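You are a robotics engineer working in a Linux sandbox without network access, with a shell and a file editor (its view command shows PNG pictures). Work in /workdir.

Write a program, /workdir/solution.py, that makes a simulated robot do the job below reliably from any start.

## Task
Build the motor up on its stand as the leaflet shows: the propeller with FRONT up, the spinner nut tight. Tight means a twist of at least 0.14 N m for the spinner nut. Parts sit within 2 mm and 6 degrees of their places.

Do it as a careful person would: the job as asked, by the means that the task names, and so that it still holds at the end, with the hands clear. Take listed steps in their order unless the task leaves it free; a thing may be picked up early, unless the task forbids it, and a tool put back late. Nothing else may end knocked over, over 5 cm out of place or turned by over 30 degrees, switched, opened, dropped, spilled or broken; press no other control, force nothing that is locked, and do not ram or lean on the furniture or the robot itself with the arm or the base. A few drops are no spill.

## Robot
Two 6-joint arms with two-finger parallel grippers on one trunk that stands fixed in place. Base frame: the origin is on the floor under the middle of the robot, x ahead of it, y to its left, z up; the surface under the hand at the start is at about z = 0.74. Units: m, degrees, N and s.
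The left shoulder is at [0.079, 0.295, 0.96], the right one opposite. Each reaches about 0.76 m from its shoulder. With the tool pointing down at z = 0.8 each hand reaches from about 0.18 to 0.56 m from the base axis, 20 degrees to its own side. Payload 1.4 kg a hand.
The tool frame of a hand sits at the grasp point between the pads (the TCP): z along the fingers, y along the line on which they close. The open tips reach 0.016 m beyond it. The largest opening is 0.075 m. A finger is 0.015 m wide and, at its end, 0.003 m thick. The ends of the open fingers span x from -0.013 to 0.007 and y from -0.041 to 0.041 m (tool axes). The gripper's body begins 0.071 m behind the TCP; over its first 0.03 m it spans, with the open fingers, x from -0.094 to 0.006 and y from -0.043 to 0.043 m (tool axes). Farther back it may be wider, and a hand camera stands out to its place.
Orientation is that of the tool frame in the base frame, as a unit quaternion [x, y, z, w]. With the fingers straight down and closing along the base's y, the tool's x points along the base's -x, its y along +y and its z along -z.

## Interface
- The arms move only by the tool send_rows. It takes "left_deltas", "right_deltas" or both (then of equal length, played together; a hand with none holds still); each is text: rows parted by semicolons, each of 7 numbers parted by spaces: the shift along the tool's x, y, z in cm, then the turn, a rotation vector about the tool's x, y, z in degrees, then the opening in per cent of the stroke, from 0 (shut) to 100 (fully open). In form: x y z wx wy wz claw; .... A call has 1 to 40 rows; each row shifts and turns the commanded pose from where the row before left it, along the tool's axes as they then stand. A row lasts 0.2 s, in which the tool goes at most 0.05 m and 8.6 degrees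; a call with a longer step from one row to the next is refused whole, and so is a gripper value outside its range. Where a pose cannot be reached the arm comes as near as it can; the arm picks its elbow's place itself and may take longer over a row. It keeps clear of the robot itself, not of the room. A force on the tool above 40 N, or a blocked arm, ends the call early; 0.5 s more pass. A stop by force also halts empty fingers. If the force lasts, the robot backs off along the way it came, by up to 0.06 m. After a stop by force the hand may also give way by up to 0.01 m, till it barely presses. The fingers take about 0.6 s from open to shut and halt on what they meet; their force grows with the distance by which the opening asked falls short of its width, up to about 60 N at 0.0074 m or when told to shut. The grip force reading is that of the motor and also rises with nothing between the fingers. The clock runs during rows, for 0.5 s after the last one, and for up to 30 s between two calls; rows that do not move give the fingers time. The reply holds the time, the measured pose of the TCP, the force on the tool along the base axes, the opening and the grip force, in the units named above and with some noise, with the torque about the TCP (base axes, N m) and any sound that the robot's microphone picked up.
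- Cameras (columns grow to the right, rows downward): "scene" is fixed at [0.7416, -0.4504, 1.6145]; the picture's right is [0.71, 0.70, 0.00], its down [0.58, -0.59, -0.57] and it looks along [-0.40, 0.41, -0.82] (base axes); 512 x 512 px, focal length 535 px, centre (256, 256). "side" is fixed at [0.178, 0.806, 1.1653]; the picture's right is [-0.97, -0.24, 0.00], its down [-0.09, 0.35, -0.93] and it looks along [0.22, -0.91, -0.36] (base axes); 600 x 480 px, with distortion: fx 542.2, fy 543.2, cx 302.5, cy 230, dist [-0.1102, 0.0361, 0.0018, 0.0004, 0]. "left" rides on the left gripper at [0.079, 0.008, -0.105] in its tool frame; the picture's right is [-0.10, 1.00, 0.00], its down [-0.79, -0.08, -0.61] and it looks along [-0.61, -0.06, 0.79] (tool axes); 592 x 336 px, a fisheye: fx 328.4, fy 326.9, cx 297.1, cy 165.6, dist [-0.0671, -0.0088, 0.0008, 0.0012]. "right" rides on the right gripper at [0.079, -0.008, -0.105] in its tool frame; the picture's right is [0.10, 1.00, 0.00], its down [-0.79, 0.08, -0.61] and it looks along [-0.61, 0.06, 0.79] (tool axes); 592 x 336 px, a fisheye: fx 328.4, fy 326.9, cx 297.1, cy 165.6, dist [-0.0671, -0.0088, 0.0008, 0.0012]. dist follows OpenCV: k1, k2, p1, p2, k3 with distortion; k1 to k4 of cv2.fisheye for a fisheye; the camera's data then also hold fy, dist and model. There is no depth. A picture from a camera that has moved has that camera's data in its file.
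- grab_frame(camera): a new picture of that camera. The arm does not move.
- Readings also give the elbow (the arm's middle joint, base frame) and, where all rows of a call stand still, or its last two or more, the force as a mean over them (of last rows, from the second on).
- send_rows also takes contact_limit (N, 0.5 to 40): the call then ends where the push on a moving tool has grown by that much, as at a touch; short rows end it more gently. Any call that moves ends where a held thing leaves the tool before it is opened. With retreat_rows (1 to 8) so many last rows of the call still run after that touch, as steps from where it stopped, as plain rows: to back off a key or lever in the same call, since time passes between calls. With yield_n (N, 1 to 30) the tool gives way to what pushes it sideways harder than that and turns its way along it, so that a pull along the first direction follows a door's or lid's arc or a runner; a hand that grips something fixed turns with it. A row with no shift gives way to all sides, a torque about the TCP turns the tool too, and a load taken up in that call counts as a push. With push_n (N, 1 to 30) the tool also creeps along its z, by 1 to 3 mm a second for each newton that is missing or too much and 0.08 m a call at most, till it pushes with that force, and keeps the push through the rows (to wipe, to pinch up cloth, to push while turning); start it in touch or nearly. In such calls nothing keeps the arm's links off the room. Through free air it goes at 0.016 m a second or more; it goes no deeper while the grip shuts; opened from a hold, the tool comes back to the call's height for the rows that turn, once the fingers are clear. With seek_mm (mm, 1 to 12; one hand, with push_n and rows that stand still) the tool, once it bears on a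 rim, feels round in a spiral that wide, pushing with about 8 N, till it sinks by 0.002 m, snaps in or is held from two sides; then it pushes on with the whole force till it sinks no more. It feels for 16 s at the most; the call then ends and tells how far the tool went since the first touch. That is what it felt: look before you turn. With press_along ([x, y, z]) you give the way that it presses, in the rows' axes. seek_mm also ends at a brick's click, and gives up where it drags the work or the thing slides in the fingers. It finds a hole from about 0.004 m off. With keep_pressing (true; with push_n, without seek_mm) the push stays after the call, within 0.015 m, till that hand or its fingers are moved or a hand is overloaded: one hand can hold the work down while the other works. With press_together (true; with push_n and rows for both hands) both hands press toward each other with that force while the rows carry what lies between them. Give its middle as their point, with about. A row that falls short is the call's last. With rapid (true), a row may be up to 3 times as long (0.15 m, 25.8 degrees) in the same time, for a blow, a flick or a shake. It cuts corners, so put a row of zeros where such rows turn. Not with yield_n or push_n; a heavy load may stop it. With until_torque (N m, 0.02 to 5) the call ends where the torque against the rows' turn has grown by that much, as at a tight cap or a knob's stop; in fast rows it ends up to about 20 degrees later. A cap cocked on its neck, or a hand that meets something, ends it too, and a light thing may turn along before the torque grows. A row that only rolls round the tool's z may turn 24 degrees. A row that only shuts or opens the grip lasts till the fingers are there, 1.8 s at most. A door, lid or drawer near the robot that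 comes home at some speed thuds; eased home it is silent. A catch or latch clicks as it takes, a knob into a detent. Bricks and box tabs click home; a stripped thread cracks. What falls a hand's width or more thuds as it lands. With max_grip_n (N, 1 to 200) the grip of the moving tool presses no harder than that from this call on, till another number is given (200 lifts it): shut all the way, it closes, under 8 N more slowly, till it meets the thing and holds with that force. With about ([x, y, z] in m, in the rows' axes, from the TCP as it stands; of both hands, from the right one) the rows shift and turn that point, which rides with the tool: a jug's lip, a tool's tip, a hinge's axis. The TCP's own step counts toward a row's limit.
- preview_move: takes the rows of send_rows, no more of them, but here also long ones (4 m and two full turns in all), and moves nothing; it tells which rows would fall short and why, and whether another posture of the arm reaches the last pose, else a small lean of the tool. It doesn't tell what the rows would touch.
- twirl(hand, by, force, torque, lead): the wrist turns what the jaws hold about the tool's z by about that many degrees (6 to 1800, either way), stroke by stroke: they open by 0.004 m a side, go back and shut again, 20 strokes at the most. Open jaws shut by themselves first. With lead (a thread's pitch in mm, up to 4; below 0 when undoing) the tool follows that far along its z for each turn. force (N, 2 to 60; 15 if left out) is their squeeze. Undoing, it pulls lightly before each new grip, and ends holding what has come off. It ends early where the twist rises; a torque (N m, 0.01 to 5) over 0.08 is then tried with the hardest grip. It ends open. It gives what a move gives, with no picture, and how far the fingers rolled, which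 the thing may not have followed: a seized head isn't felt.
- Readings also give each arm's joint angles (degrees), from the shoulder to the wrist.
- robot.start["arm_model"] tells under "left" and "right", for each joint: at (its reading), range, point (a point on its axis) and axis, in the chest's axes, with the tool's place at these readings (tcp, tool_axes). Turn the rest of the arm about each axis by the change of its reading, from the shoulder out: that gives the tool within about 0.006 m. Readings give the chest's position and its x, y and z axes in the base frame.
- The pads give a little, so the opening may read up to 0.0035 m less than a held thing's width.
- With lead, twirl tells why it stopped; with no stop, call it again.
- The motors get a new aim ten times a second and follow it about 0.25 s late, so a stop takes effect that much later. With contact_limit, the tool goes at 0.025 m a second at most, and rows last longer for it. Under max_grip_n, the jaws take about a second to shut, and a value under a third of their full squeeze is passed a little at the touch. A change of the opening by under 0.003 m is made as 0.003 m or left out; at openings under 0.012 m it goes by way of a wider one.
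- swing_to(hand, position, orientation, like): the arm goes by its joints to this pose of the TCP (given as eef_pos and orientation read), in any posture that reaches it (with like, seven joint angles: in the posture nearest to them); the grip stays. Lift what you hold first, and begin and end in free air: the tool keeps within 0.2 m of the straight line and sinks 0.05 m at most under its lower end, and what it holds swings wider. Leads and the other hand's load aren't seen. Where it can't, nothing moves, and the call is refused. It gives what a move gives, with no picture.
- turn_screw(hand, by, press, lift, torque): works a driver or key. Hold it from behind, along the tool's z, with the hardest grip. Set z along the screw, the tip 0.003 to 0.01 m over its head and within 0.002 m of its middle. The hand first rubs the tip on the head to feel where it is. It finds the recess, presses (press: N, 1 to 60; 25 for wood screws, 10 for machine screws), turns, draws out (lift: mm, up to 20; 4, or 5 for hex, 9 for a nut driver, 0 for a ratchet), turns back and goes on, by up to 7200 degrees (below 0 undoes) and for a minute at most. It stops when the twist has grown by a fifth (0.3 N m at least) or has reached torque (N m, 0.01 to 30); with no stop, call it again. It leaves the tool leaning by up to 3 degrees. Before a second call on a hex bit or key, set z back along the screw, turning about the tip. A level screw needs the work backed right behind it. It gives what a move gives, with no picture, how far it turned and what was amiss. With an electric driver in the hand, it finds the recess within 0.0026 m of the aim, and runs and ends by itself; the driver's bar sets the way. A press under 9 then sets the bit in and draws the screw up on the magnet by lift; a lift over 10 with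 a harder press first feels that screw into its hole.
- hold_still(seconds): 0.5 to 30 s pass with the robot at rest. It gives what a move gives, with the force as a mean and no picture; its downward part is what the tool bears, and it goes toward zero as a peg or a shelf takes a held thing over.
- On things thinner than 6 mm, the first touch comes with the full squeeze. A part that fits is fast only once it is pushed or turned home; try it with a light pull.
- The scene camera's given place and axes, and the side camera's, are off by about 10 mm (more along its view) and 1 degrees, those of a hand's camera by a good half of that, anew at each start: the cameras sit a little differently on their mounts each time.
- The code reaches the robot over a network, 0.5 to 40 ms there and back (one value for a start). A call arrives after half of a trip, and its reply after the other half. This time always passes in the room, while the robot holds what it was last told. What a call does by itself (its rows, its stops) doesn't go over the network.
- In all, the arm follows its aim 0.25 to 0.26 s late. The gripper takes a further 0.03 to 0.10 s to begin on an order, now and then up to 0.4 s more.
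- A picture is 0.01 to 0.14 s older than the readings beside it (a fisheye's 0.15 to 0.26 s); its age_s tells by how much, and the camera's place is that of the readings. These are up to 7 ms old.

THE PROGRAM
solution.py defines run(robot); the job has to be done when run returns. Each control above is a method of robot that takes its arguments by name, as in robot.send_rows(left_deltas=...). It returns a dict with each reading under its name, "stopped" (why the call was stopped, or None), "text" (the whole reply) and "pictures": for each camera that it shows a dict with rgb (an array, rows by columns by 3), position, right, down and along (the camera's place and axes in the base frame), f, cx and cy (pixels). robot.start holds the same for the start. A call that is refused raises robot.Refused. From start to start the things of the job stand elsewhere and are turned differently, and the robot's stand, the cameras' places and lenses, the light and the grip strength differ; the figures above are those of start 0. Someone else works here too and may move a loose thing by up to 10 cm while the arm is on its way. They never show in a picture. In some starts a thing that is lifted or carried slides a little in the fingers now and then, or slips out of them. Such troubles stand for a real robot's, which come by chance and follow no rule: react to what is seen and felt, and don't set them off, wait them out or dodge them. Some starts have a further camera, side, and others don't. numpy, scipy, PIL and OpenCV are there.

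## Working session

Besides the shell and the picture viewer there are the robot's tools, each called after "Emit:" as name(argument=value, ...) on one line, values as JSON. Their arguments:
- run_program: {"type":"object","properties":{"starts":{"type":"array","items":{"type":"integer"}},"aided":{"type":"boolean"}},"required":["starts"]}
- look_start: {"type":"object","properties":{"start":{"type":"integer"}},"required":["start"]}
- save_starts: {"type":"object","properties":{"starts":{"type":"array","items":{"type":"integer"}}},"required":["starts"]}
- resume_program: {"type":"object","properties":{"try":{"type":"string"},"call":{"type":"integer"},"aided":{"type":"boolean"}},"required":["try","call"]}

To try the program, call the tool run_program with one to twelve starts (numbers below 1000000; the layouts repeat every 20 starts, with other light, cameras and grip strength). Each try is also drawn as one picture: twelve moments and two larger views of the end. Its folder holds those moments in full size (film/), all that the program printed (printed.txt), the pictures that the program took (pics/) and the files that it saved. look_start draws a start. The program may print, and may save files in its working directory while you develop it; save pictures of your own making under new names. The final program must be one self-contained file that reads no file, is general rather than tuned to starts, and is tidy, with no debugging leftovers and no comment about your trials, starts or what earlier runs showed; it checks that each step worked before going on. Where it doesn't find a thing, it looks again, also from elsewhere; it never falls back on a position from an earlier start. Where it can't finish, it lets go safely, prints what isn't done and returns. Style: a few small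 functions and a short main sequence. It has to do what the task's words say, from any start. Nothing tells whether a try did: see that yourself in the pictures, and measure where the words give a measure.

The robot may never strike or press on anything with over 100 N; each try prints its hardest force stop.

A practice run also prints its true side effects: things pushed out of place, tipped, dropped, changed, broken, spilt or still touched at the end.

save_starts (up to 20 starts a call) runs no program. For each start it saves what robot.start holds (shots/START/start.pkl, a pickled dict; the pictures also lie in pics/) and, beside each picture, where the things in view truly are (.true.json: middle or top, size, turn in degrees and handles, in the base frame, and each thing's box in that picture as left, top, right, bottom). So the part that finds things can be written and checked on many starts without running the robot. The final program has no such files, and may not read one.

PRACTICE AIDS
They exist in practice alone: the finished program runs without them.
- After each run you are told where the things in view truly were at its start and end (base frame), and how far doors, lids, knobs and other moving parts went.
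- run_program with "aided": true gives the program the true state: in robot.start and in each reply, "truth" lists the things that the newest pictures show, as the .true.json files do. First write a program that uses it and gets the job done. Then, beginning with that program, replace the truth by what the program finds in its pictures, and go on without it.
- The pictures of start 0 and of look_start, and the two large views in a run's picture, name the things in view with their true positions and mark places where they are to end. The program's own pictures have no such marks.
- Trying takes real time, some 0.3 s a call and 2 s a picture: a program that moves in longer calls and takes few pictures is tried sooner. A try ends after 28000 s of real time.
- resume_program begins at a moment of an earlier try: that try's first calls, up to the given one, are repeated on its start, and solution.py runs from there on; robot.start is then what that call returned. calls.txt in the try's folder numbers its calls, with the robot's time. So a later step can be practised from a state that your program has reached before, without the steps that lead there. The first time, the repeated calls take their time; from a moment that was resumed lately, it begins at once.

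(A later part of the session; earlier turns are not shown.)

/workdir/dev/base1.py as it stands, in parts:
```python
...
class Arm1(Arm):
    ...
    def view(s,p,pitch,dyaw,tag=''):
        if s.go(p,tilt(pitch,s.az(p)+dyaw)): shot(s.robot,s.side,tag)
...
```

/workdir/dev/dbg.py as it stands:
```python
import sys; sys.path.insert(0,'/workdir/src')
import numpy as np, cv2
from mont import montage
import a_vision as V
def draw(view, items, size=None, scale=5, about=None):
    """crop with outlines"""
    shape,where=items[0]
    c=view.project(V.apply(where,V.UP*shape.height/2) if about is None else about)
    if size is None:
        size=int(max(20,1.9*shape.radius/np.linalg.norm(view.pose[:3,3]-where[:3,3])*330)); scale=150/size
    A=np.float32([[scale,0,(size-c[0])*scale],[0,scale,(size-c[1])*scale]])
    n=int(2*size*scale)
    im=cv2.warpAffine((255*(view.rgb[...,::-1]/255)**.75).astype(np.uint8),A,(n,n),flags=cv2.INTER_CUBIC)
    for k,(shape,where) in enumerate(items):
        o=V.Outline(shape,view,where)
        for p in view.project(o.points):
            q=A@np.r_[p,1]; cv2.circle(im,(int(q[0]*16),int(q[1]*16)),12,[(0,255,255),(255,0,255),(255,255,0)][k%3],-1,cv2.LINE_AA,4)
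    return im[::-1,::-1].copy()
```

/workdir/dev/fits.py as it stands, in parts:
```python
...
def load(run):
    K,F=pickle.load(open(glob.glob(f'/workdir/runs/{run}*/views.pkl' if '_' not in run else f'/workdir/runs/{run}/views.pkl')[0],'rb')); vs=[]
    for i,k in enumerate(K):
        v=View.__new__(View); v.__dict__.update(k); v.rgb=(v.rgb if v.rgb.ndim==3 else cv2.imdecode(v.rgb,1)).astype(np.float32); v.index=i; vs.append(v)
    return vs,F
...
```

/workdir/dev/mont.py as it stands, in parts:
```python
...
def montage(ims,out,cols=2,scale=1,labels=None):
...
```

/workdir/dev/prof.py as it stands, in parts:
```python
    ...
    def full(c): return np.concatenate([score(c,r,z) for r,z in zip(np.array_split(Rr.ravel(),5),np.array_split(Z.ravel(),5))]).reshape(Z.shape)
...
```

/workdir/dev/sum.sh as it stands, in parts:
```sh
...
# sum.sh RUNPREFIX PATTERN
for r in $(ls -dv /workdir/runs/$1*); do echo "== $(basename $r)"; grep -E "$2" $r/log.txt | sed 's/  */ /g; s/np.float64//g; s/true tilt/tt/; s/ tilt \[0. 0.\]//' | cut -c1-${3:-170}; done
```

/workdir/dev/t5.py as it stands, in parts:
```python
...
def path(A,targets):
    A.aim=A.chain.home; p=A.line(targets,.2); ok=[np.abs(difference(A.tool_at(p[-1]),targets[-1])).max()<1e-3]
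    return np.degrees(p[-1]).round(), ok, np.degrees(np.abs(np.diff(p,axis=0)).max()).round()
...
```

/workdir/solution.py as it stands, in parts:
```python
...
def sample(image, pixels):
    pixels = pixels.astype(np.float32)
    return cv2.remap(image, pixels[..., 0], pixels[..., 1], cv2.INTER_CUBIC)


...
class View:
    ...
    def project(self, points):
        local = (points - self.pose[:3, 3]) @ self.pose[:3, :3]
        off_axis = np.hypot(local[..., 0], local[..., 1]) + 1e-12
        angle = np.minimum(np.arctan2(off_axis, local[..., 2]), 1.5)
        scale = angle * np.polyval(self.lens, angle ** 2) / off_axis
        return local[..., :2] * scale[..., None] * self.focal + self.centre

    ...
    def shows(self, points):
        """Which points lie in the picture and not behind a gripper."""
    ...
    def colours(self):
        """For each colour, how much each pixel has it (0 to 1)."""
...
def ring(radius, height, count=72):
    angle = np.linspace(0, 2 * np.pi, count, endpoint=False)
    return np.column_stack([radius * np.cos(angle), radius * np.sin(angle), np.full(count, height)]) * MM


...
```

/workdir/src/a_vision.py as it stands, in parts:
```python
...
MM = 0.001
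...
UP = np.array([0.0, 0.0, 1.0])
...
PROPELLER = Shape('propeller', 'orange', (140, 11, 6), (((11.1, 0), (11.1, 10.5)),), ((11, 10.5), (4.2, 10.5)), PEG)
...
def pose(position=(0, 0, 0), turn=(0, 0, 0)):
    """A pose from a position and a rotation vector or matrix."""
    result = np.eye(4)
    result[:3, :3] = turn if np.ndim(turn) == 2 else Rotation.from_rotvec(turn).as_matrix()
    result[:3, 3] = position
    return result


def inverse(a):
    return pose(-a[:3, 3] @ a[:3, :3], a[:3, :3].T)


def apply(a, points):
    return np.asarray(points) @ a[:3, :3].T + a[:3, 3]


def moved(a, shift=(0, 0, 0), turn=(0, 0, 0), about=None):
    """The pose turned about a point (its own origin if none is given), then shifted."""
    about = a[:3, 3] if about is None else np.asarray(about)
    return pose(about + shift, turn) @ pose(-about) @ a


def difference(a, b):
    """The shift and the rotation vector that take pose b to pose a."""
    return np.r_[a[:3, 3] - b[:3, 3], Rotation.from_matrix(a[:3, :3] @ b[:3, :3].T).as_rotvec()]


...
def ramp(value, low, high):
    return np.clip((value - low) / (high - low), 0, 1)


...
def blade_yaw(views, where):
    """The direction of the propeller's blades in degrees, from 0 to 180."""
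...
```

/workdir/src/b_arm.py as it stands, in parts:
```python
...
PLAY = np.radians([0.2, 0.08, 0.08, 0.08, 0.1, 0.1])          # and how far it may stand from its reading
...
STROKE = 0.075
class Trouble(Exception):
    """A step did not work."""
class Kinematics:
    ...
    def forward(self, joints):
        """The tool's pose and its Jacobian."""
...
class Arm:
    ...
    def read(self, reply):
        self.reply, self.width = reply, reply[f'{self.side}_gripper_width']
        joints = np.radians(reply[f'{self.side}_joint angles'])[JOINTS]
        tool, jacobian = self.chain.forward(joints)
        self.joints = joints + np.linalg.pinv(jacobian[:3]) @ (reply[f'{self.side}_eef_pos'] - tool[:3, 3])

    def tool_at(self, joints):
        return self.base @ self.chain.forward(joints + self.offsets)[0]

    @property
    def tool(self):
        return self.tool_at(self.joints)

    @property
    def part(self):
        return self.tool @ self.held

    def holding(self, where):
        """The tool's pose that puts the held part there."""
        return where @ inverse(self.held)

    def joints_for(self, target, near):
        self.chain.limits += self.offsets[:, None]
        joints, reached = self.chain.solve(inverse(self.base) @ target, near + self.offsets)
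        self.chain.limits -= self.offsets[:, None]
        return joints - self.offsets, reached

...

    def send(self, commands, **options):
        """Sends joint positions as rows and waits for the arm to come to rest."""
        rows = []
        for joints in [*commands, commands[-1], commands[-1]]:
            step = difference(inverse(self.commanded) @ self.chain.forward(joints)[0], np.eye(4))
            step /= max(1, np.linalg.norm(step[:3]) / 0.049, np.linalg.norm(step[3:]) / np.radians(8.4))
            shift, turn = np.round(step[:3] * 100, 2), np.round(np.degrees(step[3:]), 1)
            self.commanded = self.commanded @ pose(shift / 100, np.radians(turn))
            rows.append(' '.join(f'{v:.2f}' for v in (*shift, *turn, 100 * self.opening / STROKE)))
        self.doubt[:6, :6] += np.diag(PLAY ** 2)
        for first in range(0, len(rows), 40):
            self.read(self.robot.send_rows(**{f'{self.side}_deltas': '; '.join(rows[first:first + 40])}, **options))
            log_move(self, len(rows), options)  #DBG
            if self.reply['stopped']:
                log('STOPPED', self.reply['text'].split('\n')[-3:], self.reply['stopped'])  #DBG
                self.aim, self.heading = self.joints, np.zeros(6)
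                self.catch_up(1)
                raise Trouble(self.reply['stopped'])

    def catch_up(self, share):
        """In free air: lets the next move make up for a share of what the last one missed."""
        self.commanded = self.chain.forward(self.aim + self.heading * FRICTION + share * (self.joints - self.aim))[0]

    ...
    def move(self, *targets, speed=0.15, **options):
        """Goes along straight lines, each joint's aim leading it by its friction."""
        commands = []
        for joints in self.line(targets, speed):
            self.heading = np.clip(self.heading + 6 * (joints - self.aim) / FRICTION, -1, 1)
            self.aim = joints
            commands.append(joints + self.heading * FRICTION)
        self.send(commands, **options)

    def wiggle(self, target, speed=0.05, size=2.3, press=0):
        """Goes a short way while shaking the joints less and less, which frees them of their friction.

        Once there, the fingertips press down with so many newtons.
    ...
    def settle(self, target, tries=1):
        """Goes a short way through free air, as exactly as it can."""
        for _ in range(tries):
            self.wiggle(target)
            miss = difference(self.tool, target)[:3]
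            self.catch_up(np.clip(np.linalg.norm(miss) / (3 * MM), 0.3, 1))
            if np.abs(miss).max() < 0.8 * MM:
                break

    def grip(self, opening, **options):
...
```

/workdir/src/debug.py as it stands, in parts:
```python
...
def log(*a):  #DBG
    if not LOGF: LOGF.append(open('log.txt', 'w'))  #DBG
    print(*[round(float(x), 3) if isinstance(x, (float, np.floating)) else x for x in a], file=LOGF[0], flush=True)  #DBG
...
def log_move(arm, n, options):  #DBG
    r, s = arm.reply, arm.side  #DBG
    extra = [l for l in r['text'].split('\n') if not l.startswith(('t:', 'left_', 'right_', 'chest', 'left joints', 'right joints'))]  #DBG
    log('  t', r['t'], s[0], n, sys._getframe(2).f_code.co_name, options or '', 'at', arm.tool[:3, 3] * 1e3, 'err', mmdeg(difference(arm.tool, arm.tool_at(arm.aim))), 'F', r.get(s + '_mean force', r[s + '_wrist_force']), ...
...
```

```bash
cd /workdir && for f in runs/022_*/log.txt; do grep -nE '^  t .* \[["'"'"'][a-z]' $f | sed -E "s|^([0-9]+):  t ([0-9.]+) (.) ([0-9]+) (\w+).* at (\[[^]]*\]).* w [0-9.]+ [0-9.]+ |$(echo $f | cut -d/ -f2 | cut -c5-) \1 \3 \5 \6 |; s/  */ /g; s/hand out of reach, approached as far as the arm can//" | cut -c1-230; done | head -60; sed -n 722,738p runs/022_start12/log.txt | sed 's/  */ /g; s/np.float64//' | cut -c1-150
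```

```text
start0 521 l grip [361.31 -50.69 147.81] ['heard: thud']
start0 609 r grip [348.47 -53.49 143.78] ['heard: thud']
start10 438 l grip [364.76 100.57 146.9 ] ['heard: thud']
start10 511 l move [380.33 82.63 170.85] ['heard: thud']
start10 597 l grip [365.38 100.08 146.62] ['heard: thud']
start11 620 l move [457.38 108.83 142.61] ['stopped in row 9 (left hand): the torque grew by the amount asked; the commanded pose is now the measured one']
start12 415 l grip [359.62 -50.22 146.76] ['heard: thud']
start12 730 l move [376.52 24.61 192.11] ['left : row 10 (row 10: the arm would meet the other arm; short by 0.002 m and 5.0 degrees)']
start12 732 r move [320.95 -89.2 206.45] ['right : row 6 (row 6: the arm would meet the other arm; short by 0.003 m and 2.0 degrees)']
start14 463 l grip [356.1 -3.04 145.02] ['heard: thud']
start14 750 l move [365.14 79.24 193.31] ['left : row 10 (row 10: the arm would meet the other arm; short by 0.001 m and 5.0 degrees)']
start14 752 r move [327.83 -46.35 195.42] ['right : row 6 (row 6: the arm would meet the other arm; short by 0.004 m and 3.0 degrees)']
start16 50 l move [242.15 355.12 96.06] ["left : row 5 (row 5: the arm would meet the robot's body; short by 0.002 m and 5.0 degrees)"]
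start16 56 l move [241.76 356.33 96.34] ["left : row 1 (row 1: the arm would meet the robot's body; short by 0.004 m and 6.0 degrees)"]
start16 57 l wiggle [241.76 356.33 96.34] ["left : row 1 (row 1: the arm would meet the robot's body; short by 0.008 m and 3.0 degrees)"]
start16 61 l wiggle [241.73 356.3 96.19] ["left : row 1 (row 1: the arm would meet the robot's body; short by 0.006 m and 8.0 degrees)"]
start16 62 l wiggle [241.73 356.11 96.19] ["left : row 1 (row 1: the arm would meet the robot's body; short by 0.008 m and 8.0 degrees)"]
start16 63 l wiggle [241.73 356.11 96.19] ["left : row 1 (row 1: the arm would meet the robot's body; short by 0.008 m and 8.0 degrees)"]
start19 625 l move [428.78 -22.9 194.74] ['left : row 11 (row 11: the arm would meet the other arm; short by 0.002 m and 5.0 degrees)']
start2 123 l move [495.17 156.75 57.34] ['stopped in row 6 (left hand): the held thing left the tool; the commanded pose is now the measured one']
start5 407 l move [356.67 -49.88 180.2 ] ['heard: thud']
start5 490 r move [216.48 -36.31 96.26] ["right : row 8 (row 8: the arm would meet the robot's body; short by 0.014 m and 1.0 degrees)"]
start5 499 r wiggle [218.46 -35.09 77.7 ] ["right : row 1 (row 1: the arm would meet the robot's body; short by 0.007 m and 0.0 degrees)"]
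start5 522 r move [214.09 -36.09 86.81] ["right : row 2 (row 2: the arm would meet the robot's body; short by 0.002 m and 6.0 degrees)"]
start5 527 r wiggle [216.57 -29.23 74.71] ["right : row 2 (row 2: the arm would meet the robot's body; short by 0.015 m and 7.0 degrees)"]
start5 528 r wiggle [216.47 -29.23 74.71] ["right : row 1 (row 1: the arm would meet the robot's body; short by 0.018 m and 8.0 degrees)"]
start5 529 r wiggle [216.47 -29.23 74.71] ["right : row 1 (row 1: the arm would meet the robot's body; short by 0.019 m and 8.0 degrees)"]
start5 530 r wiggle [216.37 -29.23 74.71] ["right : row 1 (row 1: the arm would meet the robot's body; short by 0.018 m and 8.0 degrees)"]
start5 531 r grip [215.59 -30.14 74.38] ["right : row 1 (row 1: the arm would meet the robot's body; short by 0.023 m and 8.0 degrees)"]
start5 538 r move [243.68 -9.31 205.01] ['right : row 8 (row 8: joint 4 at its end (1 is at the shoulder); short by 0.003 m and 1.0 degrees)']
start5 539 r move [243.68 -9.31 205.1 ] ['right : row 1 (row 1: joint 4 at its end (1 is at the shoulder); short by 0.012 m and 4.0 degrees)']
start5 559 r move [206.62 -31.97 110.85] ["right : row 5 (row 5: the arm would meet the robot's body; short by 0.002 m and 4.0 degrees)"]
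start5 564 r wiggle [209.65 -25.11 98.49] ["right : row 1 (row 1: the arm would meet the robot's body; short by 0.012 m and 3.0 degrees)"]
start5 565 r wiggle [208.68 -26.95 96.91] ["right : row 1 (row 1: the arm would meet the robot's body; short by 0.049 m and 7.0 degrees)"]
start5 566 r wiggle [208.59 -26.95 96.81] ["right : row 1 (row 1: the arm would meet the robot's body; short by 0.05 m and 7.0 degrees)"]
start5 567 r wiggle [208.59 -27.05 96.81] ["right : row 1 (row 1: the arm would meet the robot's body; short by 0.05 m and 7.0 degrees)"]
start5 568 r grip [208.39 -26.96 96.61] ["right : row 1 (row 1: the arm would meet the robot's body; short by 0.049 m and 6.0 degrees)"]
start5 576 r move [216.84 -23.28 343.8 ] ['right : row 2 (row 2: joint 4 at its end (1 is at the shoulder); short by 0.004 m and 1.0 degrees)']
start5 577 r move [220.12 -19.41 316.26] ['right : row 3 (row 3: joint 4 at its end (1 is at the shoulder); short by 0.013 m and 6.0 degrees)']
start5 596 r move [ 33.05 -194.36 268.08] ['right : row 5 (row 5: joint 4 at its end (1 is at the shoulder); short by 0.016 m and 2.0 degrees)']
start5 598 l move [224.54 -10.43 61.99] ["left : row 22 (row 22: the arm would meet the robot's body; short by 0.024 m and 0.0 degrees)"]
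start5 607 l wiggle [226.35 -9.01 61.7 ] ["left : row 1 (row 1: the arm would meet the robot's body; short by 0.015 m and 1.0 degrees)"]
start7 141 l move [474.13 213.86 163.11] ['stopped in row 5 (left hand): the held thing left the tool; the commanded pose is now the measured one']
start7 694 l move [376.81 -43.8 194.28] ['left : row 9 (row 9: the arm would meet the other arm; short by 0.002 m and 5.0 degrees)']
 t 979.8 r 19 move at [364.51 -58.64 135.98] err [ 0.88 -0.76 -0.92 -0.04 -0.37 -0.18] F [-3.76, -0.68, -0.55] M [-0.1, -0.02, -0.02] w 33.9 0.1 
 t 981.3 r 3 grip {'max_grip_n': 30} at [364.42 -58.54 135.99] err [ 0.79 -0.66 -0.91 0.11 -0.26 -0.15] F [-3.76, -0.73, -0.07] M [-0.02, -0.09, -0.02
 t 985.6 r 19 move {'until_torque': 0.15} at [356.56 -52.03 135.44] err [ 3.35 2.47 0.54 0.08 -1.14 1.41] F [1.8, -1.9, -3.8] M [0.06, 0.02, 0.35] w 2
TWIST 27 0.35 -0.17 49.4 25.0 None
 t 986.9 r 3 grip at [353.94 -52.86 133.92] err [ 0.73 1.63 -0.98 0.23 -0.17 0.58] F [0.47, -1.03, -2.29] M [0.08, -0.05, 0.1] w 33.9 0.0 
 t 988.2 l 3 grip at [362.11 -40.35 75.44] err [ 0.63 0.51 0.03 -0.09 -0.42 -0.39] F [-0.86, 0.9, 0.09] M [-0.02, -0.01, -0.07] w 75.0 0.1 
 t 990.6 l 9 move at [375.41 13.98 95.39] err [ 0.38 -0.55 -0.58 0.14 -0.17 -0.2 ] F [-0.98, -1.81, -2.78] M [0.07, -0.03, 0.03] w 75.0 0.0 
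 t 992.1 l 5 move at [380.45 32.61 177.38] err [ 0.7 0.37 0.92 -0.19 -0.06 -0.17] F [-0.46, -1.32, -2.8] M [0.07, -0.03, 0.02] w 75.0 0.2 
 t 994.7 l 29 move at [376.52 24.61 192.11] err [ 57.16 -340.48 -13.88 -26.46 -27.45 -76.69] F [-4.1, 3.5, -1.7] M [-0.1, 0.0, -0.1] w 75.0 0.1 ['left
 t 996.6 r 7 move at [343.14 -68.71 164.28] err [-10.8 -15.85 -18.57 -3.54 3.41 -0.87] F [0.97, -0.68, -6.03] M [0.08, 0.01, -0.04] w 33.8 0.0 
 t 998.3 r 8 move at [320.95 -89.2 206.45] err [-21.22 -35.19 -19.62 -7.74 4.89 0.13] F [-6.1, -9.1, -6.4] M [0.08, 0.11, -0.1] w 74.2 0.1 ['right han
 grid right (3105, (0.96)) miss [ 0.28 -1.72 -1.52 -0.09 -0.53 0.01] sd [0.38 0.3 0.22]
 view 104
 t 1001.4 r 11 move at [ 371.55 -103.14 209.17] err [ 19.76 -36.58 -16.9 -7.55 -4.03 -3.85] F [3.38, -7.18, -6.84] M [-0.15, 0.2, -0.45] w 74.1 0.1 
 grid right (1784, (0.86)) miss [ 1.4 -0.38 0.39 0.12 0.08 -0.72] sd [0.58 0.35 0.39]
 view 105
 FIT seated spinner nut [104, 105] [360.1 -50.1 117.3] tilt [0. 0.] fit [0.63 0.58] ERR [ 0.1 -0.1 0.3] true tilt 0 yaw 166.0
```

```bash
cd /workdir && ls runs/022_start11/film runs/022_start12/film; python3 - <<'E'
import pickle,numpy as np
np.set_printoptions(precision=1,suppress=True)
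K,F=pickle.load(open('/workdir/runs/022_start11/views.pkl','rb'))
for i in range(37,43): print(i,K[i]['t'],np.degrees(K[i]['motors']))
E
python3 dev/fits.py 022_start11 39-42
```

```text
runs/022_start11/film:
00_0s.png
01_64s.png
02_103s.png
03_132s.png
04_189s.png
05_291s.png
06_406s.png
07_562s.png
08_772s.png
09_911s.png
10_1076s.png
11_1210s.png

runs/022_start12/film:
00_0s.png
01_68s.png
02_93s.png
03_136s.png
04_177s.png
05_252s.png
06_321s.png
07_447s.png
08_558s.png
09_765s.png
10_899s.png
11_1006s.png
37 239.7 [ 13.1  55.4  44.1  62.8 103.8  26.5]
38 246.3 [10.4 69.8 34.6 58.8 92.3  0.7]
39 259.4 [10.7 70.8 40.5 51.5 92.4  1. ]
40 267.8 [27.1 39.5 78.  55.5 92.   0.5]
41 288.9 [27.3 39.3 79.1 44.7 91.8  0.9]
42 308.2 [ 26.2  44.1  48.5  78.   85.6 -24.2]
```

View /workdir/view/a.png

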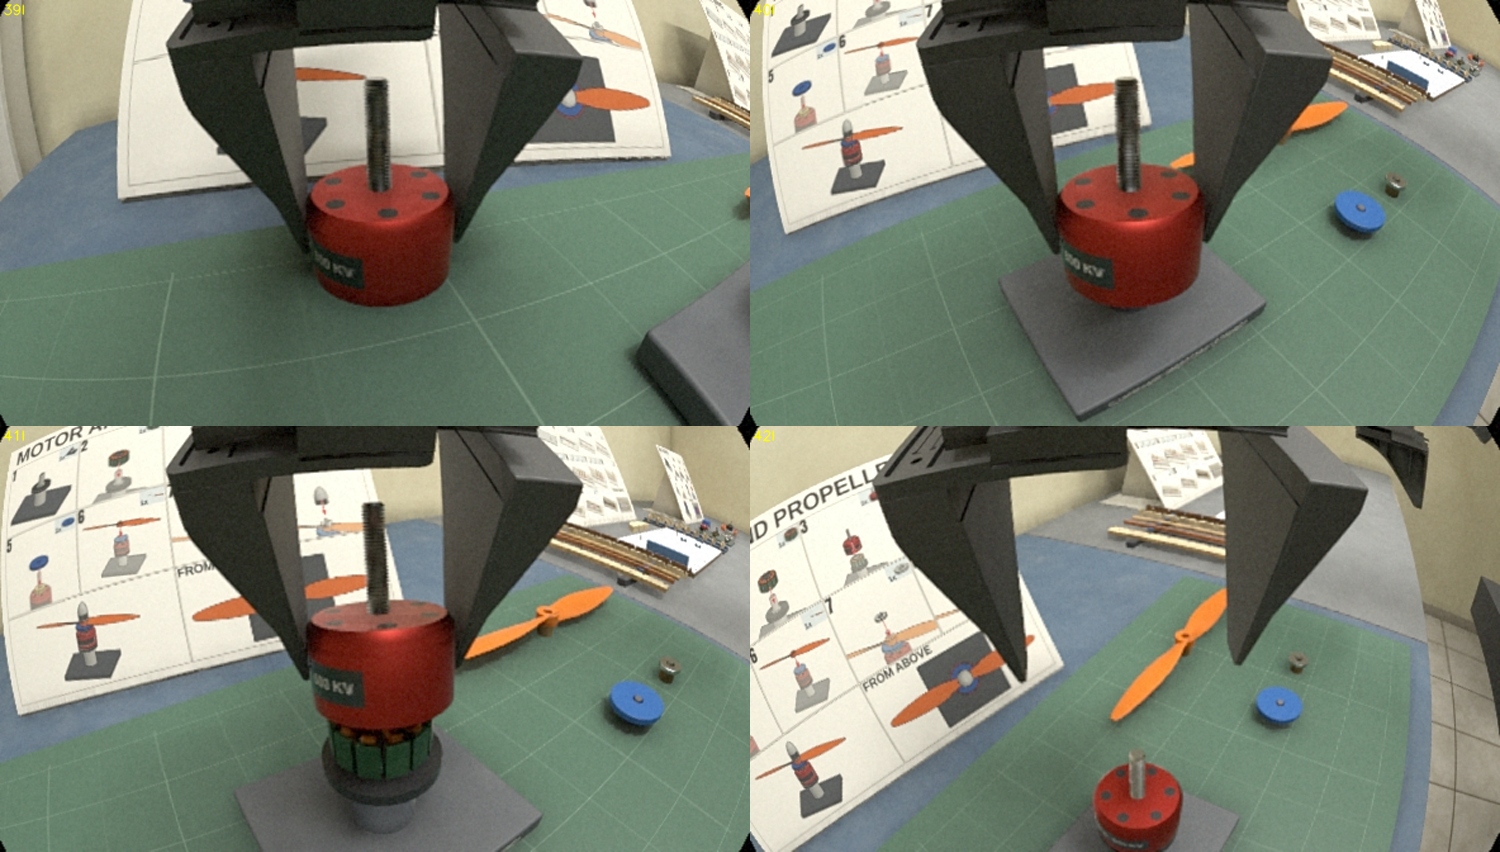

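```bash
cd /workdir && cat > dev/moved.py <<'E'
import pickle,glob,sys,numpy as np
for r in sorted(sum([glob.glob(f'/workdir/runs/{p}_*/views.pkl') for p in sys.argv[1:]],[])):
    K,F=pickle.load(open(r,'rb')); out=[]
    for a,b in zip(K,K[1:]):
        for n,t in b['truth'].items():
            if n in a['truth']:
                s=a['truth'][n]; d=np.subtract(t['centre'],s['centre'])
                if np.hypot(*d[:2])>.012 and abs(d[2])<.015 and t['foot_top_z'][0]<.77 and s['foot_top_z'][0]<.77 and s.get('tilt',0)<20:
                    tool=b['grippers'][0][0][:3,3]
                    out.append(f"{n} {np.hypot(*d[:2])*100:.0f}cm dz{d[2]*1e3:.0f} tilt{t.get('tilt')} t={b['t']:.0f}")
    print(r.split('/')[-2],out)
E
python3 dev/moved.py 018 019 022 | grep -v '\[\]'; for n in stator bell "drive hub" backplate propeller washer "spinner nut"; do for tag in locate ready seated; do echo -n "$n $tag: "; grep -h "FIT $tag $n" runs/022_*/log.txt | python3 -c "
import sys,re,numpy as np
g=[];b=[]
for l in sys.stdin:
    m=re.search(r'fit \[(.*?)\] ERR \[(.*?)\] true tilt (\d+)',l); f=np.array(m[1].split(),float); e=np.array(m[2].split(),float)
    (g if np.linalg.norm(e)<4 and int(m[3])<30 else b).append(f)
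g=np.array(g); print('true',g.min(0),g.max(0),'false',np.max(b,0) if b else '',end='  |  ')"; done; echo; done; grep -rl "preview" runs/*/solution.py | head -3
```

```text
019_start0 ['spinner nut 9cm dz0 tilt0 t=420']
019_start11 ['wound stator 7cm dz0 tilt0 t=67']
022_start10 ['motor stand 4cm dz0 tilt0 t=638']
022_start11 ['motor bell 8cm dz0 tilt0 t=154']
022_start14 ['motor bell 6cm dz0 tilt0 t=124']
stator locate: true [0.52 0.42] [0.63 0.51] false   |  stator ready: true [0.49 0.35] [0.64 0.49] false   |  stator seated: true [0.41 0.46] [0.51 0.57] false   |  
bell locate: true [0.65 0.49] [0.81 0.82] false [0.25 0.66]  |  bell ready: true [0.68 0.38] [0.79 0.78] false [0.68 0.73]  |  bell seated: true [0.68 0.56] [0.79 0.88] false [0.28 0.  ]  |  
drive hub locate: true [0.83 0.93] [0.91 0.98] false   |  drive hub ready: true [0.8  0.77] [0.92 0.9 ] false   |  drive hub seated: true [0.5  0.64] [0.61 0.69] false   |  
backplate locate: true [0.76 1.  ] [0.86 1.  ] false   |  backplate ready: true [0.72 0.65] [0.84 1.  ] false   |  backplate seated: true [0.68 0.89] [0.79 0.9 ] false   |  
propeller locate: true [0.62 0.65] [0.67 0.67] false   |  propeller ready: true [0.56 0.66] [0.69 0.7 ] false   |  propeller seated: true [0.4  0.55] [0.49 0.59] false   |  
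washer locate: true [0.77 0.98] [0.88 1.  ] false   |  washer ready: true [0.76 0.81] [0.9  0.95] false   |  washer seated: true [0.55 0.65] [0.71 0.95] false   |  
spinner nut locate: true [0.47 0.24] [0.65 0.4 ] false [0.48 0.84]  |  spinner nut ready: true [0.42 0.2 ] [0.79 0.43] false [0.49 0.84]  |  spinner nut seated: true [0.54 0.45] [0.73 0.68] false [0.29 0.47]  |  
runs/006_start4/solution.py
runs/014_start4/solution.py
runs/015_start4/solution.py
```

```bash
cd /workdir && cat > dev/n4.py <<'E'
import sys,re; sys.path.insert(0,'/workdir/dev')
from n2 import *
np.set_printoptions(precision=2)
R={}
def plate(v,ax):
    pts=ax+ring(42,10); seen=v.shows(pts); px=v.project(pts)[None]
    return (sample(v.colours['green'],px)[0]*seen).sum()/max(seen.sum(),1), seen.mean()
for r in sorted(glob.glob('/workdir/runs/022_*')):
    vs,F=load(r.split('/')[-1]); got=set()
    for tag,name,idx,w,f in F:
        if name=='stand': ax=w[:3,3]
        if tag in('assumed','seated') and (tag,name) not in got:
            v=vs[idx[0]]
            if np.linalg.norm((w[:3,3]-ax)[:2])>.02: continue
            got.add((tag,name))
            R.setdefault(tag+' '+name,[]).append([*plate(v,ax)]+[plate(v,ax+d)[0] for d in ring(40,0,4)])
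for n,a in R.items():
    a=np.array(a); print(n,len(a),'true max',a[:,0].max().round(2),'seen min',a[:,1].min().round(2),'moved min',a[:,2:].min(0),'mean',a[:,2:].mean(0))
E
OMP_NUM_THREADS=1 python3 dev/n4.py; grep -h -A3 "preview" runs/015_start4/solution.py | head -12; grep -h -i -m6 "preview\|PREV" runs/01[45]_start4/{log,printed}.txt runs/006_start4/{log,printed}.txt 2>/dev/null | cut -c1-400; head -c 1200 runs/006_start4/printed.txt
```

```text
assumed stator 12 true max 0.09 seen min 0.61 moved min [0.32 0.   0.05 0.21] mean [0.43 0.06 0.23 0.28]
seated stator 12 true max 0.04 seen min 0.36 moved min [0.46 0.   0.18 0.25] mean [0.5  0.   0.38 0.33]
assumed bell 11 true max 0.02 seen min 0.57 moved min [ 0.26 -0.    0.1   0.13] mean [0.33 0.06 0.23 0.19]
seated bell 12 true max 0.03 seen min 0.11 moved min [ 0.24 -0.    0.    0.14] mean [0.46 0.04 0.25 0.23]
assumed drive hub 12 true max 0.0 seen min 0.31 moved min [0.25 0.   0.   0.18] mean [0.41 0.01 0.1  0.29]
seated drive hub 12 true max 0.0 seen min 0.35 moved min [0.44 0.   0.22 0.03] mean [0.48 0.   0.35 0.12]
assumed backplate 12 true max 0.0 seen min 0.26 moved min [ 0.26  0.23 -0.   -0.  ] mean [0.33 0.31 0.05 0.01]
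seated backplate 12 true max 0.0 seen min 0.42 moved min [0.06 0.39 0.   0.  ] mean [0.15 0.43 0.   0.22]
assumed propeller 12 true max 0.0 seen min 0.31 moved min [-0.    0.25  0.    0.  ] mean [0.09 0.34 0.   0.33]
seated propeller 12 true max 0.0 seen min 0.44 moved min [0.07 0.35 0.   0.  ] mean [0.15 0.42 0.   0.21]
assumed washer 12 true max 0.0 seen min 0.31 moved min [0.03 0.29 0.   0.  ] mean [0.09 0.36 0.   0.34]
seated washer 12 true max 0.0 seen min 0.42 moved min [0.07 0.38 0.   0.  ] mean [0.16 0.43 0.   0.21]
assumed spinner nut 12 true max 0.0 seen min 0.25 moved min [ 0.24  0.    0.   -0.  ] mean [0.41 0.01 0.   0.08]
seated spinner nut 12 true max 0.0 seen min 0.0 moved min [0. 0. 0. 0.] mean [0.37 0.   0.05 0.12]
def preview(A,targets):
    at=A.commanded; rows=[]
    for q in A.line(targets,.2):
        T=A.chain.forward(q)[0]; step=difference(inverse(at)@T,np.eye(4)); at=T
--
    return len(rows),A.robot.preview_move(**{A.side+'_deltas':';'.join(rows[:40])})['text'][:260]
def arc(p,P,a,b): return [hand(p,P,y,TIP) for y in np.linspace(a,b,5)]
def stroke(A,axis,P,a,b,grip=20):
    p=axis+UP*(tr(NUT)[2]+.005)
--
        print(preview(R,[hand(axis+UP*.074,72,88,TIP)]))
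        R.settle(hand(axis-Y*.02+UP*.074,72,88,TIP)); R.look(); R.settle(hand(axis+UP*.074,72,88,TIP)); R.grip(0,max_grip_n=25); R.look(); print(*state())
left t 2.0 cmd [0.42 0.1  0.88] err mm [-4.5  0.6  2.2] deg [-0.31  0.84  0.66] F [-6.0, 3.0, -0.6] None []
every row is in reach
left hand would fall short: row 1 (row 1: the arm can't take that pose from this posture; short by 0.168 m and 0.0 degrees; no clear posture reaches the last pose from here)
   dither t 4.7 [-0.8  0.5 -1.7] [-0.11  0.15 -0.13] [-1.4, 1.3, -0.7] None
dz -0.020 n 20 {} t 9.2 [ 2.1 -1.   8. ] [-0.41 -0.49 -0.04] [2.1, -1.6, 2.6] None
   dither t 12.0 [-0.3  1.   0.4] [-0.14  0.18  0.12] [-1.5, 0.6, 0.2] None
dz 0.020 n 20 {} t 16.5 [-2.3  1.7 -9. ] [0.35 1.12 0.03] [-0.8, -0.9, -1.8] None
   dither t 19.2 [ 0.2  0.7 -0.6] [-0.03  0.01 -0.11] [-0.1, -0.7, -0.6] None
dz -0.040 n 2 {} t 20.2 [ 2.1 -1.4  5.3] [-0.39 -0.5  -0.15] [1.3, -1.5, 3.0] None
   dither t 22.9 [-0.4  0.3 -1.3] [-0.2   0.17 -0.26] [-0.7, 0.4, -1.3] None
dz 0.040 n 2 {} t 23.8 [-1.9  1.4 -7.9] [ 0.22  0.9  -0.23] [-0.1, 0.2, -1.8] None
   dither t 26.5 [-0.5  0.7 -0.6] [-0.14  0.04 -0.12] [-1.1, 0.6, -1.3] None
dz -0.020 n 5 {} t 28.1 [ 1.8 -1.   7.2] [-0.44 -0.6  -0.03] [0.7, -0.5, 1.2] None
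dz 0.000 n 1 {} t 28.8 [ 1.7 -1.   7.1] [-0.44 -0.6  -0.03] [0.3, 0.1, 2.0] None
dz 0.000 n 1 {} t
```

```bash
cd /workdir && sed -n 398,452p runs/022_start16/log.txt | grep -vE "^  view|FIT (carried|free)|  grid" | sed 's/  */ /g; s/np.float64//; s/ M \[.*//; s/spinner nut//' | cut -c1-150; python3 - <<'E'
import pickle
K,F=pickle.load(open('/workdir/runs/022_start16/views.pkl','rb'))
for i in range(64,71): print(i,[(n[-5:],K[i]['truth'][n]['foot_top_z'][0],K[i]['truth'][n]['tilt']) for n in ('spinner nut','motor bell','motor stand')])
print(K[3]['truth']['motor stand'], K[-1]['truth'].keys())
E
```

```text
 t 458.4 l 20 move at [358.43 52.6 172.43] err [-3.32 0.52 -3.73 0.45 0.33 -0.07] F [-0.32, 0.2, 0.44]
 t 461.1 l 11 wiggle at [359.64 52.82 166.31] err [-1.74 0.41 -1.85 0.26 0.21 -0.13] F [0.55, -0.59, -0.56]
 FIT assumed  [64] [357.3 51.9 147.1] tilt [ 0. -0.] fit [ 0.22 -0.02] ERR [-4.7 0.9 0.1] true tilt 0 yaw -8.0
SLID  5.131 24.6
 t 464.6 l 13 wiggle at [363.44 51.43 146.25] err [ 1.62 -0.58 1.22 0.01 -0.24 0.03] F [-1.62, 1.55, -1.04]
 t 467.3 l 11 wiggle at [362.45 51.04 146.23] err [ 0.62 -0.97 1.2 -0.2 -0.13 0.04] F [1.18, -0.81, 0.38]
 t 470.1 l 11 wiggle at [362.65 51.14 146.12] err [ 0.82 -0.87 1.09 -0.22 -0.25 0.16] F [0.23, 0.22, 0.02]
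 t 472.8 l 11 wiggle at [362.24 51.83 146.4 ] err [ 0.42 -0.18 1.37 -0.25 -0.34 0.08] F [0.3, -0.35, 0.01]
land 0.767 0.664 [ 1.45 -0.07 5.55]
 t 475.4 l 10 land at [362.44 51.16 144.9 ] err [ 2.07 -1.91 11.51 -0.91 -1. -0.04] F [-1.79, 1.68, 6.22]
ENTER  [ 0.99 -0.24 3.88]
 t 478.1 l 11 wiggle at [362.84 51.35 145.46] err [ 1.44 -1.03 4.43 -0.39 -0.53 -0.07] F [-0.06, -0.43, 3.92]
ENTER  [1.44 0.2 4.42]
 t 480.9 l 11 wiggle at [362.64 51.26 145.33] err [ 1.25 -1.13 4.3 -0.56 -0.66 0.01] F [0.56, -0.53, 4.7]
ENTER  [ 1.41 -0.02 4.29]
 t 484.0 l 13 wiggle at [359.85 54.12 160.63] err [-1.55 1.73 -2.4 0.52 0.44 -0.25] F [-0.97, 0.76, -1.51]
 FIT assumed  [66] [357.8 52.7 145.3] tilt [ 0. -1.] fit [ 0.16 -0. ] ERR [-4.2 1.7 6.3] true tilt 1 yaw -8.0
SLID  2.615 24.6
 t 487.6 l 13 wiggle at [364.1 50.71 146.08] err [ 2.21 -1.25 3.66 -0.37 -0.36 0.36] F [1.32, -1.15, 1.0]
 t 490.3 l 11 wiggle at [363.72 50.33 145.52] err [ 1.83 -1.63 3.11 -0.47 -0.77 -0.07] F [-1.32, 1.4, 1.66]
 t 493.0 l 11 wiggle at [363.7 50.81 145.43] err [ 1.82 -1.14 3.02 -0.53 -0.59 -0.1 ] F [-0.38, 0.13, 2.86]
 t 495.8 l 11 wiggle at [363.31 50.62 145.36] err [ 1.42 -1.34 2.94 -0.47 -0.4 0.17] F [-0.94, 0.8, 2.93]
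 t 498.5 l 11 wiggle at [362.72 50.44 144.77] err [ 0.84 -1.52 2.36 -0.3 -0.41 -0.12] F [0.12, 0.17, 4.76]
 t 501.2 l 11 wiggle at [362.72 50.63 144.47] err [ 0.84 -1.33 2.06 -0.31 -0.36 0.1 ] F [-2.06, 1.86, 5.38]
 t 504.0 l 11 wiggle at [362.61 50.82 144.38] err [ 0.72 -1.14 1.97 -0.43 -0.21 -0.27] F [-1.17, 0.6, 5.22]
 t 506.7 l 11 wiggle at [362.8 51.11 144.38] err [ 0.91 -0.85 1.97 -0.52 -0.12 -0.1 ] F [1.33, -0.54, 7.61]
land 1.122 1.249 [2.46 0.22 7.97]
 t 509.3 l 10 land at [363.26 50.75 144.85] err [ 2.4 -2.58 12.29 -1.25 -1.12 -0.16] F [-3.5, 3.17, 12.05]
ENTER  [ 1.97 -0.03 6.45]
 t 512.0 l 11 wiggle at [363.27 51.14 145.4 ] err [ 1.85 -1.22 6.99 -0.79 -0.82 0.04] F [-2.17, 2.14, 10.19]
ENTER  [1.94 0.3 6.98]
 t 514.8 l 11 wiggle at [363.18 50.85 145.31] err [ 1.76 -1.51 6.9 -0.63 -0.88 0.08] F [1.09, -0.83, 13.05]
ENTER  [2.06 0.06 6.89]
 t 517.9 l 13 wiggle at [358.84 53.77 147.01] err [ -1.08 0.08 -13.4 0.73 1.01 0.14] F [0.95, -0.84, 0.45]
 FIT assumed  [68] [356.2 51.5 133.3] tilt [ 1. -1.] fit [0.15 0.18] ERR [-4.8 1.5 8.3] true tilt 1 yaw -8.0
SLID  -11.784 24.6
 t 521.1 l 11 wiggle at [358.31 53.49 146.29] err [-2.07 0.22 -7.91 0.72 1.03 -0.22] F [-0.59, 0.12, -3.42]
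 t 523.8 l 11 wiggle at [358.77 54.16 150.82] err [-1.61 0.89 -3.38 0.35 0.65 0.1 ] F [1.87, -2.24, -2.92]
 t 526.5 l 11 wiggle at [358.55 54.45 154.8 ] err [-1.83 1.19 0.6 0.28 0.54 0.01] F [-0.09, -0.44, -3.63]
64 [('r nut', 0.899, 0), (' bell', 0.811, 0), ('stand', 0.752, 0)]
65 [('r nut', 0.878, 1), (' bell', 0.811, 0), ('stand', 0.752, 0)]
66 [('r nut', 0.891, 1), (' bell', 0.811, 0), ('stand', 0.752, 0)]
67 [('r nut', 0.877, 1), (' bell', 0.81, 0), ('stand', 0.751, 0)]
68 [('r nut', 0.877, 1), (' bell', 0.811, 1), ('stand', 0.752, 0)]
69 [('r nut', 0.877, 0), (' bell', 0.811, 0), ('stand', 0.752, 0)]
70 [('r nut', 0.877, 0), (' bell', 0.811, 0), ('stand', 0.752, 0)]
{'name': 'motor stand', 'centre': [0.368, 0.035, 0.794], 'size': [0.124, 0.104, 0.084], 'yaw': -90.0, 'tilt': 0, 'foot_top_z': [0.752, 0.836]} dict_keys(['wound stator', 'motor bell', 'drive hub', 'spinner backplate', 'large propeller', 'propeller washer', 'spinner nut', 'motor stand', 'motor board', 'trailing edge strip', 'top spar', 'leading edge dowel', 'rear spar', 'main spar', 'motor leaflet', 'small propeller', 'tailplane', 'biplane board', 'lower wing'])
```

```bash
cd /workdir && cp -r src src_022 && python3 - <<'E'
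import re
p='/workdir/src/b_arm.py'; s=open(p).read()
a=s.index("    def send(self"); b=s.index("    def catch_up(")
s=s[:a]+'''    def row(self, step):
        return ' '.join(f'{v:.2f}' for v in (*step[:3] * 100, *np.degrees(step[3:]), 100 * self.opening / STROKE))

    def allows(self, *targets):
        """Whether the robot would take this way, which it does not if it comes too near itself."""
        poses = [self.commanded] + [self.chain.forward(self.joints_for(t, self.aim)[0])[0] for t in targets]
        rows = [self.row(difference(inverse(a) @ b, np.eye(4))) for a, b in zip(poses, poses[1:])]
        log('PREVIEW', self.robot.preview_move(**{f'{self.side}_deltas': '; '.join(rows)})['text'])  #DBG
        return 'short' not in self.robot.preview_move(**{f'{self.side}_deltas': '; '.join(rows)})['text']

    def send(self, commands, **options):
        """Sends joint positions as rows and waits for the arm to come to rest."""
        rows = []
        for joints in [*commands, commands[-1], commands[-1]]:
            step = difference(inverse(self.commanded) @ self.chain.forward(joints)[0], np.eye(4))
            step /= max(1, np.linalg.norm(step[:3]) / 0.049, np.linalg.norm(step[3:]) / np.radians(8.4))
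            step = np.r_[step[:3].round(4), np.radians(np.degrees(step[3:]).round(1))]
            self.commanded = self.commanded @ pose(step[:3], step[3:])
            rows.append(self.row(step))
        self.doubt[:6, :6] += np.diag(PLAY ** 2)
        for first in range(0, len(rows), 40):
            self.read(self.robot.send_rows(**{f'{self.side}_deltas': '; '.join(rows[first:first + 40])}, **options))
            log_move(self, len(rows), options)  #DBG
            if self.reply['stopped'] or 'out of reach' in self.reply['text']:
                log('STOPPED', self.reply['text'].split('\\n')[-1:], self.reply['stopped'])  #DBG
                self.aim, self.heading = self.joints, np.zeros(6)
                self.catch_up(1)
                raise Trouble(self.reply['stopped'] or f'the {self.side} arm cannot go there')

'''+s[b:]
s=s.replace('''        self.send(commands, **options)

    def wiggle''','''        self.send(commands, **options)
        if self.miss > 6 * MM and not options:
            self.catch_up(ramp(self.miss, 6 * MM, 20 * MM))

    def wiggle''')
s=s.replace('''            miss = difference(self.tool, target)[:3]
            self.catch_up(np.clip(np.linalg.norm(miss) / (3 * MM), 0.3, 1))
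            if np.abs(miss).max() < 0.8 * MM:
                break
''','''            if self.miss > 18 * MM:
                raise Trouble(f'something is in the way of the {self.side} hand')
            self.catch_up(np.clip(self.miss / (3 * MM), 0.3, 0.8))
            if self.miss < 1 * MM:
                break
''')
s=s.replace('''    @property
    def twist(self):''','''    @property
    def miss(self):
        """How far the tool is from its aim."""
        return np.linalg.norm((self.tool - self.tool_at(self.aim))[:3, 3])

    @property
    def twist(self):''')
open(p,'w').write(s)
E
grep -h "^  t .* wiggle" runs/022_start{1,3,7,19}/log.txt | python3 -c "
import sys,re,numpy as np
e=np.array([np.linalg.norm(np.array(re.search(r'err \[(.*?)\]',l)[1].split(),float)[:3]) for l in sys.stdin]); print(len(e),np.percentile(e,[25,50,75,90,97,100]).round(1))"
grep -h "^  t .* move  at" runs/022_start{1,3,7,11,12,14}/log.txt | python3 -c "
import sys,re,numpy as np
e=np.array([np.linalg.norm(np.array(re.search(r'err \[(.*?)\]',l)[1].split(),float)[:3]) for l in sys.stdin]); print(len(e),np.percentile(e,[25,50,75,90,97]).round(1))"
python3 - <<'E'
import sys; sys.path.insert(0,'/workdir/dev')
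from fits import *
ims=[];lab=[]
for s in (0,1,2,3,5,7,10,11,12,14,16,19):
    vs,F=load(f'022_start{s}')
    for tag,name,idx,w,f in F:
        if name=='propeller' and tag in('ready','gripped'):
            v=vs[idx[-1]]
            g=np.mgrid[14:-14:240j,14:-14:240j]*MM
            pts=apply(w,np.dstack([g[0],g[1],0*g[0]+.0105]))
            im=sample(v.rgb,v.project(pts))
            ims.append(np.clip(im[...,::-1]*200/im.max(),0,255).astype(np.uint8)); lab.append(f'{s} {tag}')
montage(ims,'/workdir/view/a.png',6,1,lab)
E
```

```text
347 [ 0.8  1.3  2.2  3.7  7.5 16.6]
897 [ 1.4  2.1  3.6  6.3 10.9]
```

View /workdir/view/a.png

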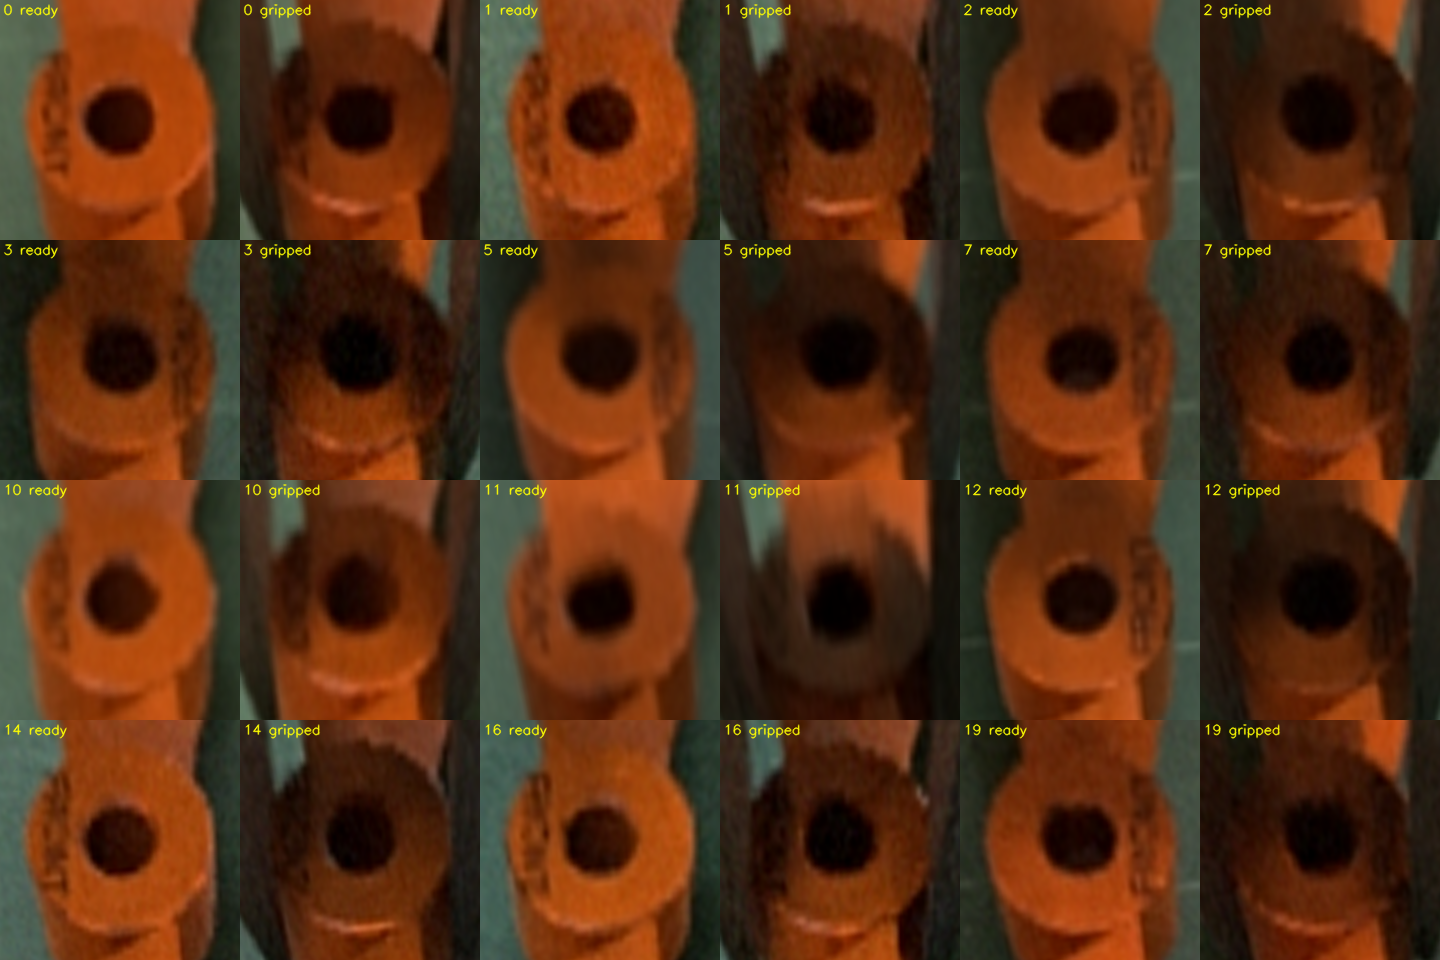

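```bash
cd /workdir && cat >> src/a_vision.py <<'E'


def shows_front(views, where):
    """Whether the word FRONT darkens one side of the top of the propeller's hub."""
    x, y = np.mgrid[-6:6:25j, 6:8.6:6j] * MM
    bands = [apply(where, np.dstack([x, y * side, np.full(x.shape, PROPELLER.height)])) for side in (1, -1)]
    one, other = (sum(np.log(sample(view.rgb[..., 0], view.project(band)).mean()) for view in views) for band in bands)
    print('FRONT', abs(one - other) / len(views))  #DBG
    return abs(one - other) / len(views) > 0.04
E
cat > dev/n5.py <<'E'
import sys; sys.path.insert(0,'/workdir/dev')
from fits import *
import a_vision,builtins
a_vision.print=lambda *a: builtins.print(round(float(a[1]),3),end=' ')
for s in (0,1,2,3,5,7,10,11,12,14,16,19):
    vs,F=load(f'022_start{s}')
    for tag,name,idx,w,f in F:
        if name=='propeller' and tag in('locate','ready','seated'):
            V=[vs[i] for i in idx]
            if tag!='ready': w=moved(w,turn=UP*np.radians(blade_yaw(V,w)))
            print(tag,end=' '); shows_front(V,w)
    print()
E
python3 dev/n5.py
```

```text
locate 0.245 ready 0.312 seated 0.34 
locate 0.203 ready 0.326 seated 0.344 
locate 0.211 ready 0.267 seated 0.078 
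locate 0.199 ready 0.259 seated 0.036 
locate 0.193 ready 0.365 seated 0.025 
locate 0.191 ready 0.279 seated 0.042 
locate 0.16 ready 0.347 seated 0.392 
locate 0.129 ready 0.221 seated 0.225 
locate 0.221 ready 0.315 seated 0.016 
locate 0.188 ready 0.35 seated 0.417 
locate 0.117 ready 0.395 seated 0.457 
locate 0.165 ready 0.25 seated 0.055 
```

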